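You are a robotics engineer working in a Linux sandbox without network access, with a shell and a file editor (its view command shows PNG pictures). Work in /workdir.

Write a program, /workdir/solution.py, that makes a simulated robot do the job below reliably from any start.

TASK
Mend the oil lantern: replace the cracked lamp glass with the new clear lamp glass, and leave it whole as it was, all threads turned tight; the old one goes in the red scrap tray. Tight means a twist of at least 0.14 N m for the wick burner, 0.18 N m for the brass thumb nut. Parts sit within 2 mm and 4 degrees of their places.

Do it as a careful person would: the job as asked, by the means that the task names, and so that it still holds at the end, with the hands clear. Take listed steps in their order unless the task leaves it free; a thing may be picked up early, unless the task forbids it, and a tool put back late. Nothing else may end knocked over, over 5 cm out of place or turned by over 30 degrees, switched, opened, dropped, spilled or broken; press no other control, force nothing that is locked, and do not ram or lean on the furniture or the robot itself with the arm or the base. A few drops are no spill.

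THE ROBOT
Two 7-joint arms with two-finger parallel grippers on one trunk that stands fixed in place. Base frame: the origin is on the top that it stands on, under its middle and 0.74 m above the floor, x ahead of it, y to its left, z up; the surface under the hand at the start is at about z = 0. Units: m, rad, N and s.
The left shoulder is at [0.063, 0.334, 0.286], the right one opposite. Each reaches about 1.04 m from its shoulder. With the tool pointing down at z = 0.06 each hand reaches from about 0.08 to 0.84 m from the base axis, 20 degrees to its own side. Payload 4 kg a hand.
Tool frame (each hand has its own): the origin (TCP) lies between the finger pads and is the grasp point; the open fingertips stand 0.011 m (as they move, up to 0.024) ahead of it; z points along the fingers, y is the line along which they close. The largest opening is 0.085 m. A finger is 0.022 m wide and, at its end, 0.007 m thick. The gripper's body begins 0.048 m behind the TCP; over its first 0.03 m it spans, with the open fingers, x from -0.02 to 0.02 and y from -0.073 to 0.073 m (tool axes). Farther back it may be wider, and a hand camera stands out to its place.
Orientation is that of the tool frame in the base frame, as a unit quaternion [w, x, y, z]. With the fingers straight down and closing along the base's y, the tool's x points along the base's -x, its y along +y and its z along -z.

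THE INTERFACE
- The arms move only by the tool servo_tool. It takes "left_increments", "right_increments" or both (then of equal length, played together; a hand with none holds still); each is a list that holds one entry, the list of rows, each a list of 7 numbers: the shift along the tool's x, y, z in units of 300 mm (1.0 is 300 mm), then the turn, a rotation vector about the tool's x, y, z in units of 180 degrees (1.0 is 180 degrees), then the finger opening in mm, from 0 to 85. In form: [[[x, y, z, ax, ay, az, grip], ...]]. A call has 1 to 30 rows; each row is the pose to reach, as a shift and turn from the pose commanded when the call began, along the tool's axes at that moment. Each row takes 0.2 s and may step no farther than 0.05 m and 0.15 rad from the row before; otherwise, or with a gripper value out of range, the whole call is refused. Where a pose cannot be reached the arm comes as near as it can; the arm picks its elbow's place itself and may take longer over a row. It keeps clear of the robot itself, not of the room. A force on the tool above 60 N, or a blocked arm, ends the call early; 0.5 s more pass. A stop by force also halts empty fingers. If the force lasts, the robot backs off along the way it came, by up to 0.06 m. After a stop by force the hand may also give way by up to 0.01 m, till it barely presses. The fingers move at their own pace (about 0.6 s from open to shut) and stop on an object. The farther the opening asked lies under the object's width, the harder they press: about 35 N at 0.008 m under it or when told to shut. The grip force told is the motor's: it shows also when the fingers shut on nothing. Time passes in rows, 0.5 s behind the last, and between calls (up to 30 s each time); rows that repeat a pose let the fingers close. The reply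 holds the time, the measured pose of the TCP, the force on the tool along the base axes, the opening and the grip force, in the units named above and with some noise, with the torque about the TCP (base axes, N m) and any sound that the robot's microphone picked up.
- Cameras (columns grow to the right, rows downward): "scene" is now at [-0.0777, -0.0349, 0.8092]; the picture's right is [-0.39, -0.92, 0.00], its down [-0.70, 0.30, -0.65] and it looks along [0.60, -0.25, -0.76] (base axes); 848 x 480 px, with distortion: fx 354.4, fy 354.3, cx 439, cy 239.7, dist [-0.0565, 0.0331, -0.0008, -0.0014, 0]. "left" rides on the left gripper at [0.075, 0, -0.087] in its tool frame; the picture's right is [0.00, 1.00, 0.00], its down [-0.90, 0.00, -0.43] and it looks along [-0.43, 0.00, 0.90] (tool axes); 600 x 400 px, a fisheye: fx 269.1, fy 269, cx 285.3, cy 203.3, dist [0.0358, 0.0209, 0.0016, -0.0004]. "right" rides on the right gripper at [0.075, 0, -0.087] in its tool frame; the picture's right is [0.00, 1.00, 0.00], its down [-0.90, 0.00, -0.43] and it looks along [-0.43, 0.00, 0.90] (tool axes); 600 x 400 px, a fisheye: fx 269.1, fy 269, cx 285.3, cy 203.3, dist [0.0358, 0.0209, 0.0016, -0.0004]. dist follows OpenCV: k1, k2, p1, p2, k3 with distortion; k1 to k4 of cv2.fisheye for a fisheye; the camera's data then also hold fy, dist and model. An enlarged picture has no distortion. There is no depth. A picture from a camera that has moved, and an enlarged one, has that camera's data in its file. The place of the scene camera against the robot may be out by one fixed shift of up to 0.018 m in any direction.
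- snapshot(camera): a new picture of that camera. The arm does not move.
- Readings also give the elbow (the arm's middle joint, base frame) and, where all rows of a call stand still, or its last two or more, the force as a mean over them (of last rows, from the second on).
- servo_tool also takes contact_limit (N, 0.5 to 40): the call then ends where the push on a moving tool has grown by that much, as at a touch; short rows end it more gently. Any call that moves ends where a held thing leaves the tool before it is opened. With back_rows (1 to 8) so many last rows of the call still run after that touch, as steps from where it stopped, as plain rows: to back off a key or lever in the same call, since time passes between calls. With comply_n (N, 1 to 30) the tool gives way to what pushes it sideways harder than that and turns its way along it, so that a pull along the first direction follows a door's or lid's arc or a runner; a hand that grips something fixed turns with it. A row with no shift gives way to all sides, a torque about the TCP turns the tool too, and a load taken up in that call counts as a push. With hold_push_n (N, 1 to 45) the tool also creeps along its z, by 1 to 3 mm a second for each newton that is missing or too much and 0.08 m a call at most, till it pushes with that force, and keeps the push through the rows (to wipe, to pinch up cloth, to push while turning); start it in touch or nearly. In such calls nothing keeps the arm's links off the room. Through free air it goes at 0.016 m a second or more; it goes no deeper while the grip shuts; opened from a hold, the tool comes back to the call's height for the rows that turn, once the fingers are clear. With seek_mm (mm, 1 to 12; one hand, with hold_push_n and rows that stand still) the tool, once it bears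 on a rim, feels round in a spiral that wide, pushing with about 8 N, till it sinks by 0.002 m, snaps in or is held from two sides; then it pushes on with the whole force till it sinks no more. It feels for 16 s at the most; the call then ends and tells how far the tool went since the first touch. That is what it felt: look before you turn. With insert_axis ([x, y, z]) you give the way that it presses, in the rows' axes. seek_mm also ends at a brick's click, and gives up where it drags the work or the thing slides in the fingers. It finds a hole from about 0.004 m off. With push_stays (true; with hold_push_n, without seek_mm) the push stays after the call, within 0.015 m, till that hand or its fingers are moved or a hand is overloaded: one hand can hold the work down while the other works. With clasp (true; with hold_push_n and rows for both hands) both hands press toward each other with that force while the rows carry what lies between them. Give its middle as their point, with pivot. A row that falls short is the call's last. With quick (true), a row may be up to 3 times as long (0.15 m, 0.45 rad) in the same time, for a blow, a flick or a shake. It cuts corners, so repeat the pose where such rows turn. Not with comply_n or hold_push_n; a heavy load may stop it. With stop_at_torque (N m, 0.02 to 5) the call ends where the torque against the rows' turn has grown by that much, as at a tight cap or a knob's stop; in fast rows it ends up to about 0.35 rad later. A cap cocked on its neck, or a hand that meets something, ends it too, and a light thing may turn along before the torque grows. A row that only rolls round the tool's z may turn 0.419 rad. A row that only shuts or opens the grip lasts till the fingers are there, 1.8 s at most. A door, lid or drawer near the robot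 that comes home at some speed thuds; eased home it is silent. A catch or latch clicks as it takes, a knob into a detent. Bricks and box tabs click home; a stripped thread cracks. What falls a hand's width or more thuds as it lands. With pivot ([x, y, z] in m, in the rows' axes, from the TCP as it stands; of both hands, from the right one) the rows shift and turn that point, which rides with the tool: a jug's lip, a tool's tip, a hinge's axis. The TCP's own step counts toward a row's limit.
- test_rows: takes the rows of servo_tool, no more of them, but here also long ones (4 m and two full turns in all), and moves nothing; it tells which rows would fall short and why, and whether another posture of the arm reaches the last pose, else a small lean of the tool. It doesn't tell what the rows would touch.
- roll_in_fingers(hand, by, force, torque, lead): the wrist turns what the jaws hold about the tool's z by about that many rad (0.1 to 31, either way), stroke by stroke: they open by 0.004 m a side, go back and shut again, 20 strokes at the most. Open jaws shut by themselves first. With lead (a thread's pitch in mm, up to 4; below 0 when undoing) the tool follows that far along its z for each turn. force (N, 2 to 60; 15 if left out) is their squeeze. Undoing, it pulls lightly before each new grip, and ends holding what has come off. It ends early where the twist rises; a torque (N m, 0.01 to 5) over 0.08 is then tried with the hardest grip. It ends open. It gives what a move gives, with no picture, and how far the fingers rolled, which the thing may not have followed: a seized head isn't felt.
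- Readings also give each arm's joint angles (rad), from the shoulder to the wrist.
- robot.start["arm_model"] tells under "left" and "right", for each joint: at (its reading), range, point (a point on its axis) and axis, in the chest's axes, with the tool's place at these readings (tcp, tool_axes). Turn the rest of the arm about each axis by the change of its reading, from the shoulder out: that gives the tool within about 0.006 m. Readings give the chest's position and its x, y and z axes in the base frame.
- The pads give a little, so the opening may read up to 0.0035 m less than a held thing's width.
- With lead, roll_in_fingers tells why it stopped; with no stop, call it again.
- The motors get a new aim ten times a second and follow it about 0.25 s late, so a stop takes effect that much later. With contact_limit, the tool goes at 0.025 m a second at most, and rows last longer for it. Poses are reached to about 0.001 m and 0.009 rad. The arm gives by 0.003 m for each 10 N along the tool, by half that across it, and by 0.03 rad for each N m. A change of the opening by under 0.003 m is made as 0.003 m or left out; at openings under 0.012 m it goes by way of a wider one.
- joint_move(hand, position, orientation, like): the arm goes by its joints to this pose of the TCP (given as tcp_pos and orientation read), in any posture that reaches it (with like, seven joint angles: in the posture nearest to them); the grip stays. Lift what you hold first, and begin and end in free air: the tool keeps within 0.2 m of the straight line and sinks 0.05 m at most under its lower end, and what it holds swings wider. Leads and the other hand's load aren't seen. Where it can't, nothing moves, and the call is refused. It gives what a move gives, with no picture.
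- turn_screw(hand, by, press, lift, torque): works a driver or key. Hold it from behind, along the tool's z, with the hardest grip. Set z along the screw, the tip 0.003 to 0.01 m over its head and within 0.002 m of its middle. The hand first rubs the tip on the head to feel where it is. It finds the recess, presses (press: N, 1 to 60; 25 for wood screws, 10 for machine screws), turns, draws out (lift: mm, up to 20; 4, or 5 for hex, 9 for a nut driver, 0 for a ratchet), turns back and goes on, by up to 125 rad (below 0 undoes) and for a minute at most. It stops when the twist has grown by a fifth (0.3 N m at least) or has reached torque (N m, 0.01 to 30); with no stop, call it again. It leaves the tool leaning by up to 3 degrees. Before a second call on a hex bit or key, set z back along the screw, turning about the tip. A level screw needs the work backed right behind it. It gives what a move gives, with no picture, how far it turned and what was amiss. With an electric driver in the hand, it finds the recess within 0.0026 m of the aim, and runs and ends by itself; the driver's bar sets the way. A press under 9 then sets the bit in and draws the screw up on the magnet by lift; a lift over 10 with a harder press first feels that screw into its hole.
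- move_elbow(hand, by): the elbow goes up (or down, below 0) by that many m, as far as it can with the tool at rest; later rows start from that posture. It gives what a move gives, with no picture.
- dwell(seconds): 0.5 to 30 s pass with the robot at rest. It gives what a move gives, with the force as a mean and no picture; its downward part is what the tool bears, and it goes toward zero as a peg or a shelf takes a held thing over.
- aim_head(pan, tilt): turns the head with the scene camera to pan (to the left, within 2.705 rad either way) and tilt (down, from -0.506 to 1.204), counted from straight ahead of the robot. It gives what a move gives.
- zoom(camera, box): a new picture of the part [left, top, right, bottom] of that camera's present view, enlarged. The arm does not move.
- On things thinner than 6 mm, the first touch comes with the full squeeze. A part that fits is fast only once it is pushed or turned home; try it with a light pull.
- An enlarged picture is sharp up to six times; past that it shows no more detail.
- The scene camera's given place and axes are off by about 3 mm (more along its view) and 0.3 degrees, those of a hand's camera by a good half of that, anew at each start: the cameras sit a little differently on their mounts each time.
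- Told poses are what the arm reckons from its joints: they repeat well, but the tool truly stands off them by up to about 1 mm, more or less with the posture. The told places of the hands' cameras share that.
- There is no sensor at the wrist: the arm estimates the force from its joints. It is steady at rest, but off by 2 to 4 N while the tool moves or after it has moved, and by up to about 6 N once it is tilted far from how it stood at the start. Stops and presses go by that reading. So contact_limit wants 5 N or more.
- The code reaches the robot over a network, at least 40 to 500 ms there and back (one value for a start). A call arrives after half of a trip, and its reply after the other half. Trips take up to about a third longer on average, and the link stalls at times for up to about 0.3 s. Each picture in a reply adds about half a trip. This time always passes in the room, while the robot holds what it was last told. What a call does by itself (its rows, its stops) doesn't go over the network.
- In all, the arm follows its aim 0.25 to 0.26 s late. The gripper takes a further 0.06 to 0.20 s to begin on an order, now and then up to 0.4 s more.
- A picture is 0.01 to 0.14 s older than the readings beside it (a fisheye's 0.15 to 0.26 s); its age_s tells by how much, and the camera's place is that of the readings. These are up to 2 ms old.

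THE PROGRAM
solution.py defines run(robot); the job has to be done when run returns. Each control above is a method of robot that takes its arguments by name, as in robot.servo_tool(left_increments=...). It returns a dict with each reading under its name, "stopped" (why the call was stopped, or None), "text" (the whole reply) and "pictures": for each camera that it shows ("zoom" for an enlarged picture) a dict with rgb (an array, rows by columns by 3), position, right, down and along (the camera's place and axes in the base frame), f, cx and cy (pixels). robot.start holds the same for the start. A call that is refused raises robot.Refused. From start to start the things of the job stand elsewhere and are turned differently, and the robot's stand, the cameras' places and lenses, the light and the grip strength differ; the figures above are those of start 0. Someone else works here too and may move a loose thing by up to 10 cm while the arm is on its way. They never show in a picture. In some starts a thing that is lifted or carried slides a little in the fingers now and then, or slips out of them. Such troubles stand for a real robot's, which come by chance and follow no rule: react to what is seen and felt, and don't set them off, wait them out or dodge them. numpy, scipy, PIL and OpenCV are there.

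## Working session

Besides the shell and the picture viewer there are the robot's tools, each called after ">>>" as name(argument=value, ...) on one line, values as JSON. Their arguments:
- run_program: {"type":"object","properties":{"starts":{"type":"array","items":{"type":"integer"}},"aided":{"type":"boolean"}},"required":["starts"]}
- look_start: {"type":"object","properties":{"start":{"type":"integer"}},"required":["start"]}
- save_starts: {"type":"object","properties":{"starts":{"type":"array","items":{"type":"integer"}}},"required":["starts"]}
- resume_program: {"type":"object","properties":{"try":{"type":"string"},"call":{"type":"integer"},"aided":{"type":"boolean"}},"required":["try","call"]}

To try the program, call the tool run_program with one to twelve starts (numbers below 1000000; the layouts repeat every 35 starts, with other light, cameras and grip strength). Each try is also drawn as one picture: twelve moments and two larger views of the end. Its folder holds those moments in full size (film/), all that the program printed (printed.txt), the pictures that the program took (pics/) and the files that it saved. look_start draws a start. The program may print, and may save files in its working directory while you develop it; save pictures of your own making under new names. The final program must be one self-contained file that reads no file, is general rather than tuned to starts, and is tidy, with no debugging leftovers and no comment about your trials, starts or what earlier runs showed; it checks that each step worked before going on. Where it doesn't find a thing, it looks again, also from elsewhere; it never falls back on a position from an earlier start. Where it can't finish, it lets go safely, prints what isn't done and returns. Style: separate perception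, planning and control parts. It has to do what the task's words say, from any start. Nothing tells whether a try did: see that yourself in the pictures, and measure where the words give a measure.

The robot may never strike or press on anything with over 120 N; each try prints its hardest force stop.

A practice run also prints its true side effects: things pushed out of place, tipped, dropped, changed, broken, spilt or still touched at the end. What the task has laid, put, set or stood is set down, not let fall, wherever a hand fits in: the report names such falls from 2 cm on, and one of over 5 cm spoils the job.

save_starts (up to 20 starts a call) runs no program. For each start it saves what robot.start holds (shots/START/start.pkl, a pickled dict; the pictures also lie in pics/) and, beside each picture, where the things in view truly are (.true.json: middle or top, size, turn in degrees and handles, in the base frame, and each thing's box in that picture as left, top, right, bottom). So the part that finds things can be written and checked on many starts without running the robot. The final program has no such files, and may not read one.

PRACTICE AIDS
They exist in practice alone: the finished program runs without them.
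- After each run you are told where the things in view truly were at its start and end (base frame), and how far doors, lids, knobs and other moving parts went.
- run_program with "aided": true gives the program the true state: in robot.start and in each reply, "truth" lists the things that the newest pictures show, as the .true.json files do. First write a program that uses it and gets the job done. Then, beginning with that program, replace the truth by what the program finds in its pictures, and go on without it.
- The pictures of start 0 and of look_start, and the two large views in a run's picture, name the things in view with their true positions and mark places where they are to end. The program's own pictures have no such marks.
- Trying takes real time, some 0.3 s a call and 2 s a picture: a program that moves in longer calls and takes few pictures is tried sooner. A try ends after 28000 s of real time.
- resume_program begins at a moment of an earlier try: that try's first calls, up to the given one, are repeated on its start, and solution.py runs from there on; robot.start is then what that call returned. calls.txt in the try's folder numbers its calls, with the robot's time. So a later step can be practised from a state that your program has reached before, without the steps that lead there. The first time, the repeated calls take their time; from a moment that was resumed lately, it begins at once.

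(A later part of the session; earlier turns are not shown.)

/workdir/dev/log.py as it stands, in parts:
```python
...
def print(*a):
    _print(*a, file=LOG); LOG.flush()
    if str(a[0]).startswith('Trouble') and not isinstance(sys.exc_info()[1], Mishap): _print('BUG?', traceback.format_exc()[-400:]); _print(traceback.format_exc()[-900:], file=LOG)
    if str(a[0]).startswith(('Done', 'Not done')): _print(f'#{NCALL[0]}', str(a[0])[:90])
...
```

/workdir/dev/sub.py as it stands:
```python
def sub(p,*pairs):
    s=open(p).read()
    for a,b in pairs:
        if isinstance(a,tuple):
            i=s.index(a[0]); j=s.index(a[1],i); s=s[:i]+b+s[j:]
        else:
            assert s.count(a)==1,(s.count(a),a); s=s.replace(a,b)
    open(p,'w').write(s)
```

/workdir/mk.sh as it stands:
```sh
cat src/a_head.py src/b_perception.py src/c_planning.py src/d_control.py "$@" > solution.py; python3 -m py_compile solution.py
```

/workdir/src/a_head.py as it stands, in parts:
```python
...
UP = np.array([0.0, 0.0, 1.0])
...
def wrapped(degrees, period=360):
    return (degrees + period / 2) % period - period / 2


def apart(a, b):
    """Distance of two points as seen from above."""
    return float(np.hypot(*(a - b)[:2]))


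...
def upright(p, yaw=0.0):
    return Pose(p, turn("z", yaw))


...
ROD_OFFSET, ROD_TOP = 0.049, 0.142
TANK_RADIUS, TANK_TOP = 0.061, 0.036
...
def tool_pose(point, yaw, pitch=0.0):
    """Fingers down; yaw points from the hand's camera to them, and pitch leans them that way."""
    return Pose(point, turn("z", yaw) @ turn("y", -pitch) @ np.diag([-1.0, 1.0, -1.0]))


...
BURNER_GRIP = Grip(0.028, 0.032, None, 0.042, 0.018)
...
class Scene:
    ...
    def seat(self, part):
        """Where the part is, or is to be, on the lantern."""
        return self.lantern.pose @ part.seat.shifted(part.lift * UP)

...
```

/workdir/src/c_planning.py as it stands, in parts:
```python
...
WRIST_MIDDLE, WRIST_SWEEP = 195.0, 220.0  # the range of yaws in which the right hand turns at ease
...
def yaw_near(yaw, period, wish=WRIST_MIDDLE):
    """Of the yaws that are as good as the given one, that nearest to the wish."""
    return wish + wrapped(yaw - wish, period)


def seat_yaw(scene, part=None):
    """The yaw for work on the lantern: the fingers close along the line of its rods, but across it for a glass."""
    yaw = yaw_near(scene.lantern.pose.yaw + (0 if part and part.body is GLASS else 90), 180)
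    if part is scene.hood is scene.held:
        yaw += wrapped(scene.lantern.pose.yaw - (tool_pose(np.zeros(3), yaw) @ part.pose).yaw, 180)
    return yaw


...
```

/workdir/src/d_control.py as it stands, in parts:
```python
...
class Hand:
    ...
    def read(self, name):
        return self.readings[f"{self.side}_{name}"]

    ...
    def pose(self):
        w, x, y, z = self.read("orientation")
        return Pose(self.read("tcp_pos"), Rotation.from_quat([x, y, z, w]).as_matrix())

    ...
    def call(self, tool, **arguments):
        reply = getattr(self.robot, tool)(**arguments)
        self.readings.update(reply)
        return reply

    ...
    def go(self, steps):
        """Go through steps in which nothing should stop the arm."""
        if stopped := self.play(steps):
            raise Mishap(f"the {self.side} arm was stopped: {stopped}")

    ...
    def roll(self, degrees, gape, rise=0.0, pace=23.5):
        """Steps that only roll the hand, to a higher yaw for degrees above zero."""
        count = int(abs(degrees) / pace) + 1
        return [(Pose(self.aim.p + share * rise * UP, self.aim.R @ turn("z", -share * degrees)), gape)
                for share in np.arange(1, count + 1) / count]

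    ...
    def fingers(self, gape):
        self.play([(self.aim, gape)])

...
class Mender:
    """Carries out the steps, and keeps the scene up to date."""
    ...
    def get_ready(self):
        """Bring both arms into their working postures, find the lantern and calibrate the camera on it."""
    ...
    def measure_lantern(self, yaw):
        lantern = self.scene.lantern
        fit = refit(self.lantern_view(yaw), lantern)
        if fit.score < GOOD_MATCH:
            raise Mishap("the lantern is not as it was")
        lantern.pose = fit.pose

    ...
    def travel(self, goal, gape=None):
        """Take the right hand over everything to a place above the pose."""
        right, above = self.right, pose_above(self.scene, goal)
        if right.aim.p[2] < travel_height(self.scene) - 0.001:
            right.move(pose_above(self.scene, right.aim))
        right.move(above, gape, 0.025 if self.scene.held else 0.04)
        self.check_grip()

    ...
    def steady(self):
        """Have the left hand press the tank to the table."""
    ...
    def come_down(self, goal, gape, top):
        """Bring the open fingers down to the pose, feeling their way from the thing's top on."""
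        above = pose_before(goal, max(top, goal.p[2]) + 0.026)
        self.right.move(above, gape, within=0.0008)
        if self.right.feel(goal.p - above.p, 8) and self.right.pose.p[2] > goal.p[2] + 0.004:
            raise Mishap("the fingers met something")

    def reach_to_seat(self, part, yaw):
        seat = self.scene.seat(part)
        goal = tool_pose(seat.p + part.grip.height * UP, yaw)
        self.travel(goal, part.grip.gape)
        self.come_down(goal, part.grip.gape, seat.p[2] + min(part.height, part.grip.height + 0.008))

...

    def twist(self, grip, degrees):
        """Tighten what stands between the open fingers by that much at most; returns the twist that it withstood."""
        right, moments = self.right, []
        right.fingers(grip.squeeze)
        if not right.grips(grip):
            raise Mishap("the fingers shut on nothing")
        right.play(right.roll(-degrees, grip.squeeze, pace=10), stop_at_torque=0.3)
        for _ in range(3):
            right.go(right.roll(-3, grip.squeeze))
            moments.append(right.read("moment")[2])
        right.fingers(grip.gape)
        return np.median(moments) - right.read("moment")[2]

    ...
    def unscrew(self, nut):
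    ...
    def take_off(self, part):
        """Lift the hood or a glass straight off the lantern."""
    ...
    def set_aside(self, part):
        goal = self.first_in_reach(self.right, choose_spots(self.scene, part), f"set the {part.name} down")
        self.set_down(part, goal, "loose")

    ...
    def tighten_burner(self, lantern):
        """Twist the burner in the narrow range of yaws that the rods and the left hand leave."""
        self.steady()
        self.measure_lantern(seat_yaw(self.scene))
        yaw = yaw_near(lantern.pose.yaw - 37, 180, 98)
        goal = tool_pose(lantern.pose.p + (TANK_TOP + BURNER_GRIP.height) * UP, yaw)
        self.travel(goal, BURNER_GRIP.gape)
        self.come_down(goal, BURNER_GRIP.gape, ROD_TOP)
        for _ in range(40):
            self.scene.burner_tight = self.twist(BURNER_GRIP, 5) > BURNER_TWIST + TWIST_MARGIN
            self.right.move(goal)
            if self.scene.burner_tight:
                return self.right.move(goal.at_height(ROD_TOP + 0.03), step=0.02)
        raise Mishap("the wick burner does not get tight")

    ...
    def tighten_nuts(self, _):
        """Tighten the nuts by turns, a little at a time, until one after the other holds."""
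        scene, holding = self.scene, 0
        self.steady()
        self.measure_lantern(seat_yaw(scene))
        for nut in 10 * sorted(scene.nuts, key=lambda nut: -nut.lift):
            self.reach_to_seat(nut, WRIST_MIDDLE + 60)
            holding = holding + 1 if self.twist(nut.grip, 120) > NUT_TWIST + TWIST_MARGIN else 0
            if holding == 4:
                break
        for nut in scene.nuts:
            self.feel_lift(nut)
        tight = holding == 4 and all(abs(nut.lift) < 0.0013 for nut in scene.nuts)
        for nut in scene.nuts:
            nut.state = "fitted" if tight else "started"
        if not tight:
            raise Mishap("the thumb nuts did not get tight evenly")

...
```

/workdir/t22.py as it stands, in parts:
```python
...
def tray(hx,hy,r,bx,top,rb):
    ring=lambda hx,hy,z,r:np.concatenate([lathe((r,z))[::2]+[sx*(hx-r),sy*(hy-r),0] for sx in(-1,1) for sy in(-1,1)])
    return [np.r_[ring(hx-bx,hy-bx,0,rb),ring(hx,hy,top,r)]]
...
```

```bash
cd /workdir && cat > dev/probe2.py <<'EOF'


def run(robot):
    r = dict(robot.start)
    pics = {c: robot.snapshot(camera=c)["pictures"][c] for c in ("scene", "left", "right")}
    robot.start["pictures"] = pics
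    m = Mender(robot); s = m.scene; right = m.right
    s.old_glass.state, s.new_glass.state = "scrapped", "fitted"
    m.get_ready(); m.steady(); m.measure_lantern(seat_yaw(s))
    def probe(name, grip, n):
        right.fingers(grip.squeeze); out = []
        for _ in range(n):
            right.go(right.roll(-0.5, grip.squeeze)); out.append(right.read("moment")[2])
        right.fingers(grip.gape); z = right.read("moment")[2]
        print(name, np.round(np.array(out) - z, 2).tolist())
    for nut in s.nuts:
        m.reach_to_seat(nut, WRIST_MIDDLE + 20); right.go(right.roll(-20, nut.grip.gape)); probe("nut", nut.grip, 14)
    s.old_glass.pose = upright(s.tray.pose.p)
    for nut in s.nuts:
        m.unscrew(nut); m.set_aside(nut)
    for p in (s.hood, s.new_glass):
        m.take_off(p); m.set_aside(p)
    m.steady(); m.measure_lantern(seat_yaw(s)); L = s.lantern
    goal = tool_pose(L.pose.p + (TANK_TOP + BURNER_GRIP.height) * UP, yaw_near(L.pose.yaw - 37, 180, 98))
    m.travel(goal, BURNER_GRIP.gape); m.come_down(goal, BURNER_GRIP.gape, ROD_TOP); probe("burner", BURNER_GRIP, 14)
EOF
sh mk.sh dev/probe2.py
```

```text
(no output)
```

>>> resume_program(try="030_start120", call=482)

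```text
start 120: the program ran to its end; ended at 1299 s after 242 calls; force stops 0; side effects: ln tank is still touched; picture: runs/031_start120/film.png
truly, at the start (base frame, m): clear lamp glass middle [0.469, -0.154, 0.045], turned -66.0 degrees; lantern hood middle [0.559, -0.262, 0.149], turned 135.0 degrees; brass thumb nut middle [0.593, -0.296, 0.147], turned 135.0 degrees; brass thumb nut middle [0.524, -0.227, 0.147], turned 135.0 degrees; cracked lamp glass middle [0.559, -0.262, 0.081], turned 135.0 degrees; red scrap tray top [0.707, -0.382, 0.004], turned 135.0 degrees; lantern leaflet middle [0.373, -0.364, 0.133], turned 135.0 degrees; notched end panel middle [0.258, 0.039, 0.092], turned 135.0 degrees; notched end panel middle [0.216, -0.004, 0.092], turned 135.0 degrees; clear wide panel middle [0.173, -0.046, 0.092], turned 135.0 degrees; lantern tank middle [0.559, -0.262, 0.071], turned 135.0 degrees; clear wide panel middle [0.131, -0.088, 0.092], turned 135.0 degrees
truly, at the end (base frame, m): clear lamp glass middle [0.645, -0.49, 0.045], turned -87.0 degrees; lantern hood middle [0.379, -0.02, 0.029], turned 113.0 degrees; wick burner middle [0.557, -0.263, 0.052], turned 133.0 degrees; brass thumb nut middle [0.43, -0.165, 0.018], turned -80.0 degrees; brass thumb nut middle [0.394, -0.105, 0.018], turned -177.0 degrees; cracked lamp glass middle [0.707, -0.379, 0.049], turned -135.0 degrees; red scrap tray top [0.707, -0.382, 0.004], turned 135.0 degrees; lantern tank middle [0.557, -0.263, 0.071], turned 133.0 degrees; red scrap tray middle [0.707, -0.382, 0.015], turned 135.0 degrees; lantern leaflet middle [0.373, -0.364, 0.133], turned 135.0 degrees; notched end panel middle [0.258, 0.039, 0.092], turned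 135.0 degrees; notched end panel middle [0.216, -0.004, 0.092], turned 135.0 degrees; clear wide panel middle [0.173, -0.046, 0.092], turned 135.0 degrees
nut [0.02, 0.32, 0.14, 0.24, 0.33, 0.32, 0.27, 0.19, 0.23, 0.16, 0.18, -0.02, 0.38, 0.36]
nut [0.48, 0.46, 0.59, 0.5, 0.31, 0.48, 0.13, 0.19, 0.41, 0.33, 0.45, 0.1, 0.16, 0.15]
burner [0.15, 0.4, 0.35, 0.37, 0.35, 0.4, 0.41, 0.31, 0.29, 0.26, 0.19, 0.27, 0.31, 0.25]
```

```bash
cd /workdir && sh mk.sh && cmp solution.py old/solution_030.py && echo restored
```

```text
restored
```

```bash
cd /workdir && sed -n 80,130p dev/log.py | cut -c1-260; grep -h "twist" runs/019_start5[1-6]/log.txt | cut -c1-150 | head -60
```

```text
_fl = Mender.feel_lift
def feel_lift(self, part):
    before = part.lift; _fl(self, part); note(f'top {part.name} lift {part.lift*1000:.2f} counted {before*1000:.2f}')
Mender.feel_lift = feel_lift
_ex = examine
def examine(view, scene, thing, near):
    f = _ex(view, scene, thing, near); mid = f.pose.place(thing.height / 2 * UP) if f.in_sight else near; t = truth_of(NAMES[thing.name], mid)
    note(f'examine {thing.name} {(mid[:2] * 1000).round()} t{f.pose.tilt if f.pose else 0:.0f} m{f.match:.2f} s{f.in_sight:.2f}', f"true t{t['tilt']} err {apart(np.array(t['centre']), mid) * 1000:.1f}" if t else 'none')
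    return f
Globals = globals(); Globals['examine'] = examine
def grasp_note(self, r, part, pose):
    if abs(swing_of(part)) > 20: note('grasp', tool_angles(self.right.pose), 'el', self.right.read('elbow')[2], np.array(self.right.read('joint angles')))
wrap('grasp', grasp_note)
_rel = Mender.release
def release(self, part, state, pose=None):
    if abs(swing_of(part) if part.state == 'held' else 0) > 20: note('release', self.right.pose.p * 1000, tool_angles(self.right.pose), 'el', self.right.read('elbow')[2], np.array(self.right.read('joint angles')))
    _rel(self, part, state, pose)
Mender.release = release
wrap('press_tank', lambda self, r: note('pressed', self.left.pose.p * 1000, self.left.read('ft_force')))
STROKES = []
_turn = Mender.turn_nut
def turn_nut(self, nut, degrees):
    R = self.right; ax = self.scene.seat(nut).p; e0 = (R.pose.p - ax)[:2] * 1000; t0 = R.readings['time_s']; n0 = NCALL[0]
    _turn(self, nut, degrees); e1 = (R.pose.p - ax)[:2] * 1000
    STROKES.append(f"{np.hypot(*e0):.1f}/{np.hypot(*e1):.1f}/{180 - R.pose.tilt:.1f}/{R.read('moment')[2]:.2f}")
Mender.turn_nut = turn_nut
def screw_note(self, r, nut, lift):
    note(f'screw {lift*1000:.2f}', ' '.join(STROKES), 'el', round(self.right.read('elbow')[2], 3), 'L', self.left.pose.p[:2] * 1000); STROKES.clear()
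wrap('screw', screw_note)
MZ = []
_call2 = Hand.call
def call2(self, tool, **kw):
    r = _call2(self, tool, **kw); MZ.append((round(tool_angles(self.pose)[0]), self.read('moment')[2])); del MZ[:-6]; return r
Hand.call = call2
wrap('twist', lambda self, r, *a: note(f'twist {r:.2f}', MZ))
def run(robot):
    global M
    t0 = time.time()
    try:
        if RESUME:
            name, k = RESUME; now = robot.start
            first = pickle.load(open(f"/workdir/shots/{name.split('start')[1]}/start.pkl", 'rb'))
            class Stand: start = first; Refused = robot.Refused
            m = Mender(Stand); m.robot = m.left.robot = m.right.robot = robot
            m.right.readings.update({a: b for a, b in now.items() if a != 'pictures'})
            d = pickle.load(open(f'/workdir/runs/{name}/s{k:03d}.pkl', 'rb')); restore(m.scene, d)
            m.eye.mount, m.calibrated, NCALL[0] = d['mount'], True, k
            for h, (aim, gape) in zip((m.left, m.right), d['hands']): h.aim, h.gape = Pose(*aim), gape
            M = m
        else:
            M = Mender(robot)
  #227 t442 twist 0.24 [(99, 0.02), (97, -0.06), (96, 0.34), (92, 0.25), (89, 0.22), (89, 0.01)]
  #310 t655 twist 0.40 [(98, -0.06), (95, -0.1), (93, 0.41), (90, 0.29), (87, 0.1), (87, -0.11)]
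```

```bash
cd /workdir && cat > dev/probe2.py <<'EOF'


def run(robot):
    pics = {c: robot.snapshot(camera=c)["pictures"][c] for c in ("scene", "left", "right")}
    robot.start["pictures"] = pics
    m = Mender(robot); s = m.scene; right = m.right
    s.old_glass.state, s.new_glass.state = "scrapped", "fitted"
    m.get_ready(); m.steady(); m.measure_lantern(seat_yaw(s))
    def angle(nut):
        ts = []
        for c in ("right", "left"):
            t = robot.snapshot(camera=c)["truth"]; ts += t.get("things", t) if isinstance(t, dict) else t
        n = min((t for t in ts if "nut" in t["name"] and "centre" in t), key=lambda t: apart(np.array(t["centre"]), s.seat(nut).p))
        k = next(t for t in ts if ("tank" in t["name"] or "hood" in t["name"]) and "centre" in t)
        return n["yaw"] - k["yaw"]
    for nut in s.nuts:
        g = nut.grip
        m.reach_to_seat(nut, WRIST_MIDDLE - 40); a0 = angle(nut)
        right.fingers(g.squeeze); right.go(right.roll(90, g.squeeze)); right.fingers(g.gape)
        free = []
        for _ in range(4):
            right.go(right.roll(-3, g.gape)); free.append(right.read("moment")[2])
        right.fingers(g.squeeze); out = []
        for _ in range(20):
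            right.go(right.roll(-6, g.squeeze))
            mz = np.mean([right.read("moment")[2]] + [right.call("dwell", seconds=0.5)["right_moment"][2] for _ in range(2)])
            out.append(f"{-wrapped(angle(nut) - a0):.0f}:{mz - np.mean(free):.2f}")
        right.fingers(g.gape)
        print("free", free, "| degrees past where the program left it : twist", *out)
EOF
sh mk.sh dev/probe2.py
```

```text
(no output)
```

>>> resume_program(try="030_start120", call=482, aided=true)

```text
start 120: the program ran to its end; ended at 1075 s after 259 calls; force stops 0; side effects: ln tank is still touched; picture: runs/032_start120/film.png
truly, at the start (base frame, m): clear lamp glass middle [0.469, -0.154, 0.045], turned -66.0 degrees; lantern hood middle [0.559, -0.262, 0.149], turned 135.0 degrees; brass thumb nut middle [0.593, -0.296, 0.147], turned 135.0 degrees; brass thumb nut middle [0.524, -0.227, 0.147], turned 135.0 degrees; cracked lamp glass middle [0.559, -0.262, 0.081], turned 135.0 degrees; red scrap tray top [0.707, -0.382, 0.004], turned 135.0 degrees; lantern leaflet middle [0.373, -0.364, 0.133], turned 135.0 degrees; notched end panel middle [0.258, 0.039, 0.092], turned 135.0 degrees; notched end panel middle [0.216, -0.004, 0.092], turned 135.0 degrees; clear wide panel middle [0.173, -0.046, 0.092], turned 135.0 degrees; lantern tank middle [0.559, -0.262, 0.071], turned 135.0 degrees; clear wide panel middle [0.131, -0.088, 0.092], turned 135.0 degrees
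truly, at the end (base frame, m): clear lamp glass middle [0.556, -0.259, 0.081], turned -136.0 degrees; lantern hood middle [0.556, -0.26, 0.149], turned 129.0 degrees; wick burner middle [0.556, -0.26, 0.052], turned 130.0 degrees; brass thumb nut middle [0.588, -0.297, 0.147], turned 118.0 degrees; brass thumb nut middle [0.525, -0.222, 0.147], turned 93.0 degrees; cracked lamp glass middle [0.707, -0.379, 0.049], turned -135.0 degrees; red scrap tray top [0.707, -0.382, 0.004], turned 135.0 degrees; lantern tank middle [0.556, -0.26, 0.071], turned 130.0 degrees; red scrap tray middle [0.707, -0.382, 0.015], turned 135.0 degrees; lantern leaflet middle [0.373, -0.364, 0.133], turned 135.0 degrees; notched end panel middle [0.258, 0.039, 0.092], turned 135.0 degrees; notched end panel middle [0.216, -0.004, 0.092], turned 135.0 degrees; clear wide panel middle [0.173, -0.046, 0.092], turned 135.0 degrees; clear wide panel middle [0.131, -0.088, 0.092], turned 135.0 degrees
free [0.05, -0.12, 0.05, -0.07] | degrees past where the program left it : twist -84:-0.08 -78:0.01 -72:0.05 -66:0.04 -60:0.08 -54:-0.01 -48:0.07 -43:0.11 -37:0.09 -31:0.03 -25:0.23 -19:0.17 -13:0.15 -7:0.22 -1:0.21 4:0.29 9:0.30 14:0.42 15:0.31 15:0.14
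free [-0.08, -0.06, -0.02, 0.01] | degrees past where the program left it : twist -1:0.13 -0:0.21 -1:0.30 -0:0.11 -0:0.11 -0:0.19 -0:0.33 -0:0.20 -0:0.00 -0:0.17 1:0.31 1:0.18 1:0.05 1:0.27 1:0.19 1:0.11 1:0.04 2:0.22 2:0.39 2:0.23
```

>>> resume_program(try="030_start113", call=459, aided=true)

```text
start 113: the program ran to its end; ended at 1133 s after 258 calls; force stops 0; side effects: ln tank is still touched; picture: runs/033_start113/film.png
truly, at the start (base frame, m): clear lamp glass middle [0.4, -0.069, 0.045], turned 16.0 degrees; lantern hood middle [0.559, -0.262, 0.149], turned 135.0 degrees; brass thumb nut middle [0.593, -0.296, 0.147], turned 135.0 degrees; brass thumb nut middle [0.524, -0.227, 0.147], turned 135.0 degrees; cracked lamp glass middle [0.559, -0.262, 0.081], turned 135.0 degrees; red scrap tray top [0.707, -0.382, 0.004], turned 135.0 degrees; notched end panel middle [0.258, 0.039, 0.092], turned 135.0 degrees; notched end panel middle [0.216, -0.004, 0.092], turned 135.0 degrees; lantern leaflet middle [0.46, -0.506, 0.133], turned 143.0 degrees; clear wide panel middle [0.173, -0.046, 0.092], turned 135.0 degrees; clear wide panel middle [0.131, -0.088, 0.092], turned 135.0 degrees
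truly, at the end (base frame, m): clear lamp glass middle [0.558, -0.262, 0.081], turned -52.0 degrees; lantern hood middle [0.559, -0.262, 0.149], turned 134.0 degrees; wick burner middle [0.558, -0.262, 0.052], turned 134.0 degrees; brass thumb nut middle [0.592, -0.298, 0.147], turned 90.0 degrees; brass thumb nut middle [0.524, -0.227, 0.147], turned 90.0 degrees; cracked lamp glass middle [0.706, -0.382, 0.049], turned -135.0 degrees; red scrap tray top [0.707, -0.382, 0.004], turned 135.0 degrees; lantern tank middle [0.558, -0.262, 0.071], turned 134.0 degrees; red scrap tray middle [0.707, -0.382, 0.015], turned 135.0 degrees; lantern leaflet middle [0.46, -0.506, 0.133], turned 143.0 degrees; notched end panel middle [0.258, 0.039, 0.092], turned 135.0 degrees; notched end panel middle [0.216, -0.004, 0.092], turned 135.0 degrees; clear wide panel middle [0.173, -0.046, 0.092], turned 135.0 degrees; clear wide panel middle [0.131, -0.088, 0.092], turned 135.0 degrees
free [0.19, 0.12, 0.16, 0.03] | degrees past where the program left it : twist -0:-0.16 -0:-0.05 -0:0.16 -0:0.13 -0:-0.05 -0:0.04 -0:0.14 -0:0.11 1:0.18 1:0.15 1:0.28 1:0.11 1:0.11 1:0.27 2:0.33 2:0.19 2:0.23 2:0.16 2:0.28 2:0.27
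free [0.16, 0.17, 0.17, 0.21] | degrees past where the program left it : twist -84:-0.05 -78:0.02 -72:0.04 -66:0.02 -60:0.03 -54:0.07 -48:0.05 -42:0.06 -36:0.05 -31:0.13 -25:0.09 -20:0.17 -14:0.21 -14:0.20 -13:0.12 -9:0.19 -3:0.25 1:0.25 6:0.30 6:0.11
```

```bash
cd /workdir && sh mk.sh && cmp solution.py old/solution_030.py && echo restored
```

```text
restored
```

```bash
cd /workdir && python3 - <<'EOF'
import glob,re,numpy as np
rows=[]
for f in sorted(glob.glob('runs/*/log.txt')):
    s=open(f).read()
    F=[float(x) for x in re.findall(r'inhand thumb nut.*? F ([\d.]+)',s)]
    if 'tighten nuts' in s and F:
        t=[float(x) for x in re.findall(r'twist (-?[\d.]+)',s[s.index('tighten nuts'):])]
        rows.append((np.median(F),f[5:-8],t))
rows.sort()
print(len(rows),[round(r[0]) for r in rows])
for r in rows[:10]+rows[-3:]: print(r)
print(sorted(len(r[2]) for r in rows))
EOF
grep -l roll_in_fingers runs/*/calls.txt | head; grep -h "twist" runs/016_start*/log.txt | tail -12 | cut -c1-150
```

```text
12 [34, 34, 35, 36, 38, 38, 39, 39, 39, 42, 42, 42]
(np.float64(34.05), '017_start31', [0.1, 0.06, -0.01, 0.05, 0.22, 0.45, 0.37, 0.18, 0.44, 0.27, 0.41])
(np.float64(34.25), '016_start20', [-0.03, 0.01, 0.07, 0.07, 0.18, 0.3, 0.32, 0.32])
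(np.float64(34.6), '017_start27', [-0.08, 0.05, 0.03, 0.02, 0.26, 0.35, 0.24, 0.42, 0.15, 0.44, 0.42, 0.4])
(np.float64(36.05), '017_start26', [0.08, 0.02, 0.07, 0.03, 0.38, 0.34, 0.39])
(np.float64(37.9), '016_start22', [0.02, 0.01, 0.06, -0.16, 0.21, 0.33, 0.36, 0.4])
(np.float64(38.5), '017_start33', [0.11, 0.03, 0.05, 0.0, 0.35, 0.36, 0.34])
(np.float64(38.7), '017_start28', [-0.03, 0.1, 0.13, 0.09, 0.22, 0.15, 0.29, 0.21, 0.32, 0.38, 0.46])
(np.float64(38.8), '017_start30', [-0.05, -0.02, 0.02, 0.1, 0.35, 0.28, 0.35])
(np.float64(39.0), '017_start32', [0.05, 0.05, 0.16, -0.04, 0.43, 0.15, 0.31, 0.31, 0.26])
(np.float64(41.8), '017_start37', [-0.02, 0.05, -0.06, 0.02, 0.24, 0.24, 0.35, 0.3, 0.22, 0.31, 0.33, 0.23, 0.38, 0.25, 0.43, 0.35, 0.08, 0.05, 0.13, 0.33, 0.4, 0.41])
(np.float64(41.8), '017_start37', [-0.02, 0.05, -0.06, 0.02, 0.24, 0.24, 0.35, 0.3, 0.22, 0.31, 0.33, 0.23, 0.38, 0.25, 0.43, 0.35, 0.08, 0.05, 0.13, 0.33, 0.4, 0.41])
(np.float64(41.849999999999994), '017_start29', [0.1, 0.02, 0.14, -0.09, 0.23, 0.31, 0.43, 0.4])
(np.float64(41.9), '017_start36', [0.02, 0.04, 0.05, 0.09, 0.37, 0.2, 0.34, 0.19, 0.27, 0.3, 0.32])
[7, 7, 7, 8, 8, 8, 9, 11, 11, 11, 12, 22]
runs/007_start1/calls.txt
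runs/008_start1/calls.txt
runs/011_start1/calls.txt
runs/012_start1/calls.txt
  #417 t764 twist 0.32 [(255, -0.02), (252, -0.08), (250, 0.33), (247, 0.39), (244, 0.29), (244, 0.01)]
  #190 t391 twist 0.29 [(99, 0.14), (96, 0.03), (94, 0.48), (91, 0.37), (88, 0.3), (88, 0.08)]
  #164 t368 twist 0.43 [(98, -0.05), (96, -0.31), (94, 0.26), (92, 0.25), (89, 0.15), (88, -0.18)]
  #408 t786 twist 0.02 [(255, -0.04), (135, -0.15), (132, -0.12), (129, -0.06), (126, -0.05), (126, -0.08)]
  #418 t804 twist 0.01 [(255, -0.07), (135, 0.0), (132, -0.05), (129, 0.12), (126, 0.03), (126, 0.02)]
  #428 t821 twist 0.06 [(255, 0.22), (135, -0.14), (131, -0.04), (129, 0.03), (126, 0.01), (126, -0.05)]
  #438 t838 twist -0.16 [(255, -0.14), (184, -0.03), (181, -0.12), (178, -0.04), (175, 0.16), (175, 0.12)]
  #448 t853 twist 0.21 [(255, -0.07), (187, 0.05), (184, 0.23), (181, 0.19), (178, 0.11), (177, -0.02)]
  #458 t870 twist 0.33 [(255, 0.18), (136, 0.24), (133, 0.27), (130, 0.39), (127, 0.53), (126, 0.06)]
  #468 t884 twist 0.36 [(255, -0.2), (253, -0.22), (252, 0.56), (249, 0.34), (246, 0.4), (245, 0.04)]
  #480 t898 twist 0.40 [(256, 0.0), (250, -0.32), (249, 0.07), (246, 0.44), (243, 0.4), (242, 0.0)]
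  #219 t451 twist 0.24 [(98, -0.04), (96, -0.1), (94, 0.24), (90, 0.33), (87, 0.25), (87, 0.01)]
```

```bash
cd /workdir && python3 - <<'EOF'
exec(open('dev/sub.py').read())
sub('src/d_control.py',
('''    def twist(self, grip, degrees):
        """Tighten what stands between the open fingers by that much at most; returns the twist that it withstood."""
''','''    def twist(self, grip, degrees, nudges):
        """Tighten what stands between the open fingers by that much at most, and then by some small nudges.

        Returns the twist that it withstood in these.
        """
'''),
('''        for _ in range(3):
            right.go(right.roll(-3, grip.squeeze))''','''        for _ in range(nudges):
            right.go(right.roll(-3, grip.squeeze))'''),
('self.twist(BURNER_GRIP, 5)','self.twist(BURNER_GRIP, 5, nudges=3)'),
('self.twist(nut.grip, 120)','self.twist(nut.grip, 120, nudges=7)'))
EOF
sh mk.sh; awk 'length>120' solution.py; diff old/solution_030.py solution.py; rm -rf runs/026_*/pics runs/026_*/film
```

```text
1435,1436c1435,1439
<     def twist(self, grip, degrees):
<         """Tighten what stands between the open fingers by that much at most; returns the twist that it withstood."""
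---
>     def twist(self, grip, degrees, nudges):
>         """Tighten what stands between the open fingers by that much at most, and then by some small nudges.
> 
>         Returns the twist that it withstood in these.
>         """
1442c1445
<         for _ in range(3):
---
>         for _ in range(nudges):
1533c1536
<             self.scene.burner_tight = self.twist(BURNER_GRIP, 5) > BURNER_TWIST + TWIST_MARGIN
---
>             self.scene.burner_tight = self.twist(BURNER_GRIP, 5, nudges=3) > BURNER_TWIST + TWIST_MARGIN
1612c1615
<             holding = holding + 1 if self.twist(nut.grip, 120) > NUT_TWIST + TWIST_MARGIN else 0
---
>             holding = holding + 1 if self.twist(nut.grip, 120, nudges=7) > NUT_TWIST + TWIST_MARGIN else 0
```

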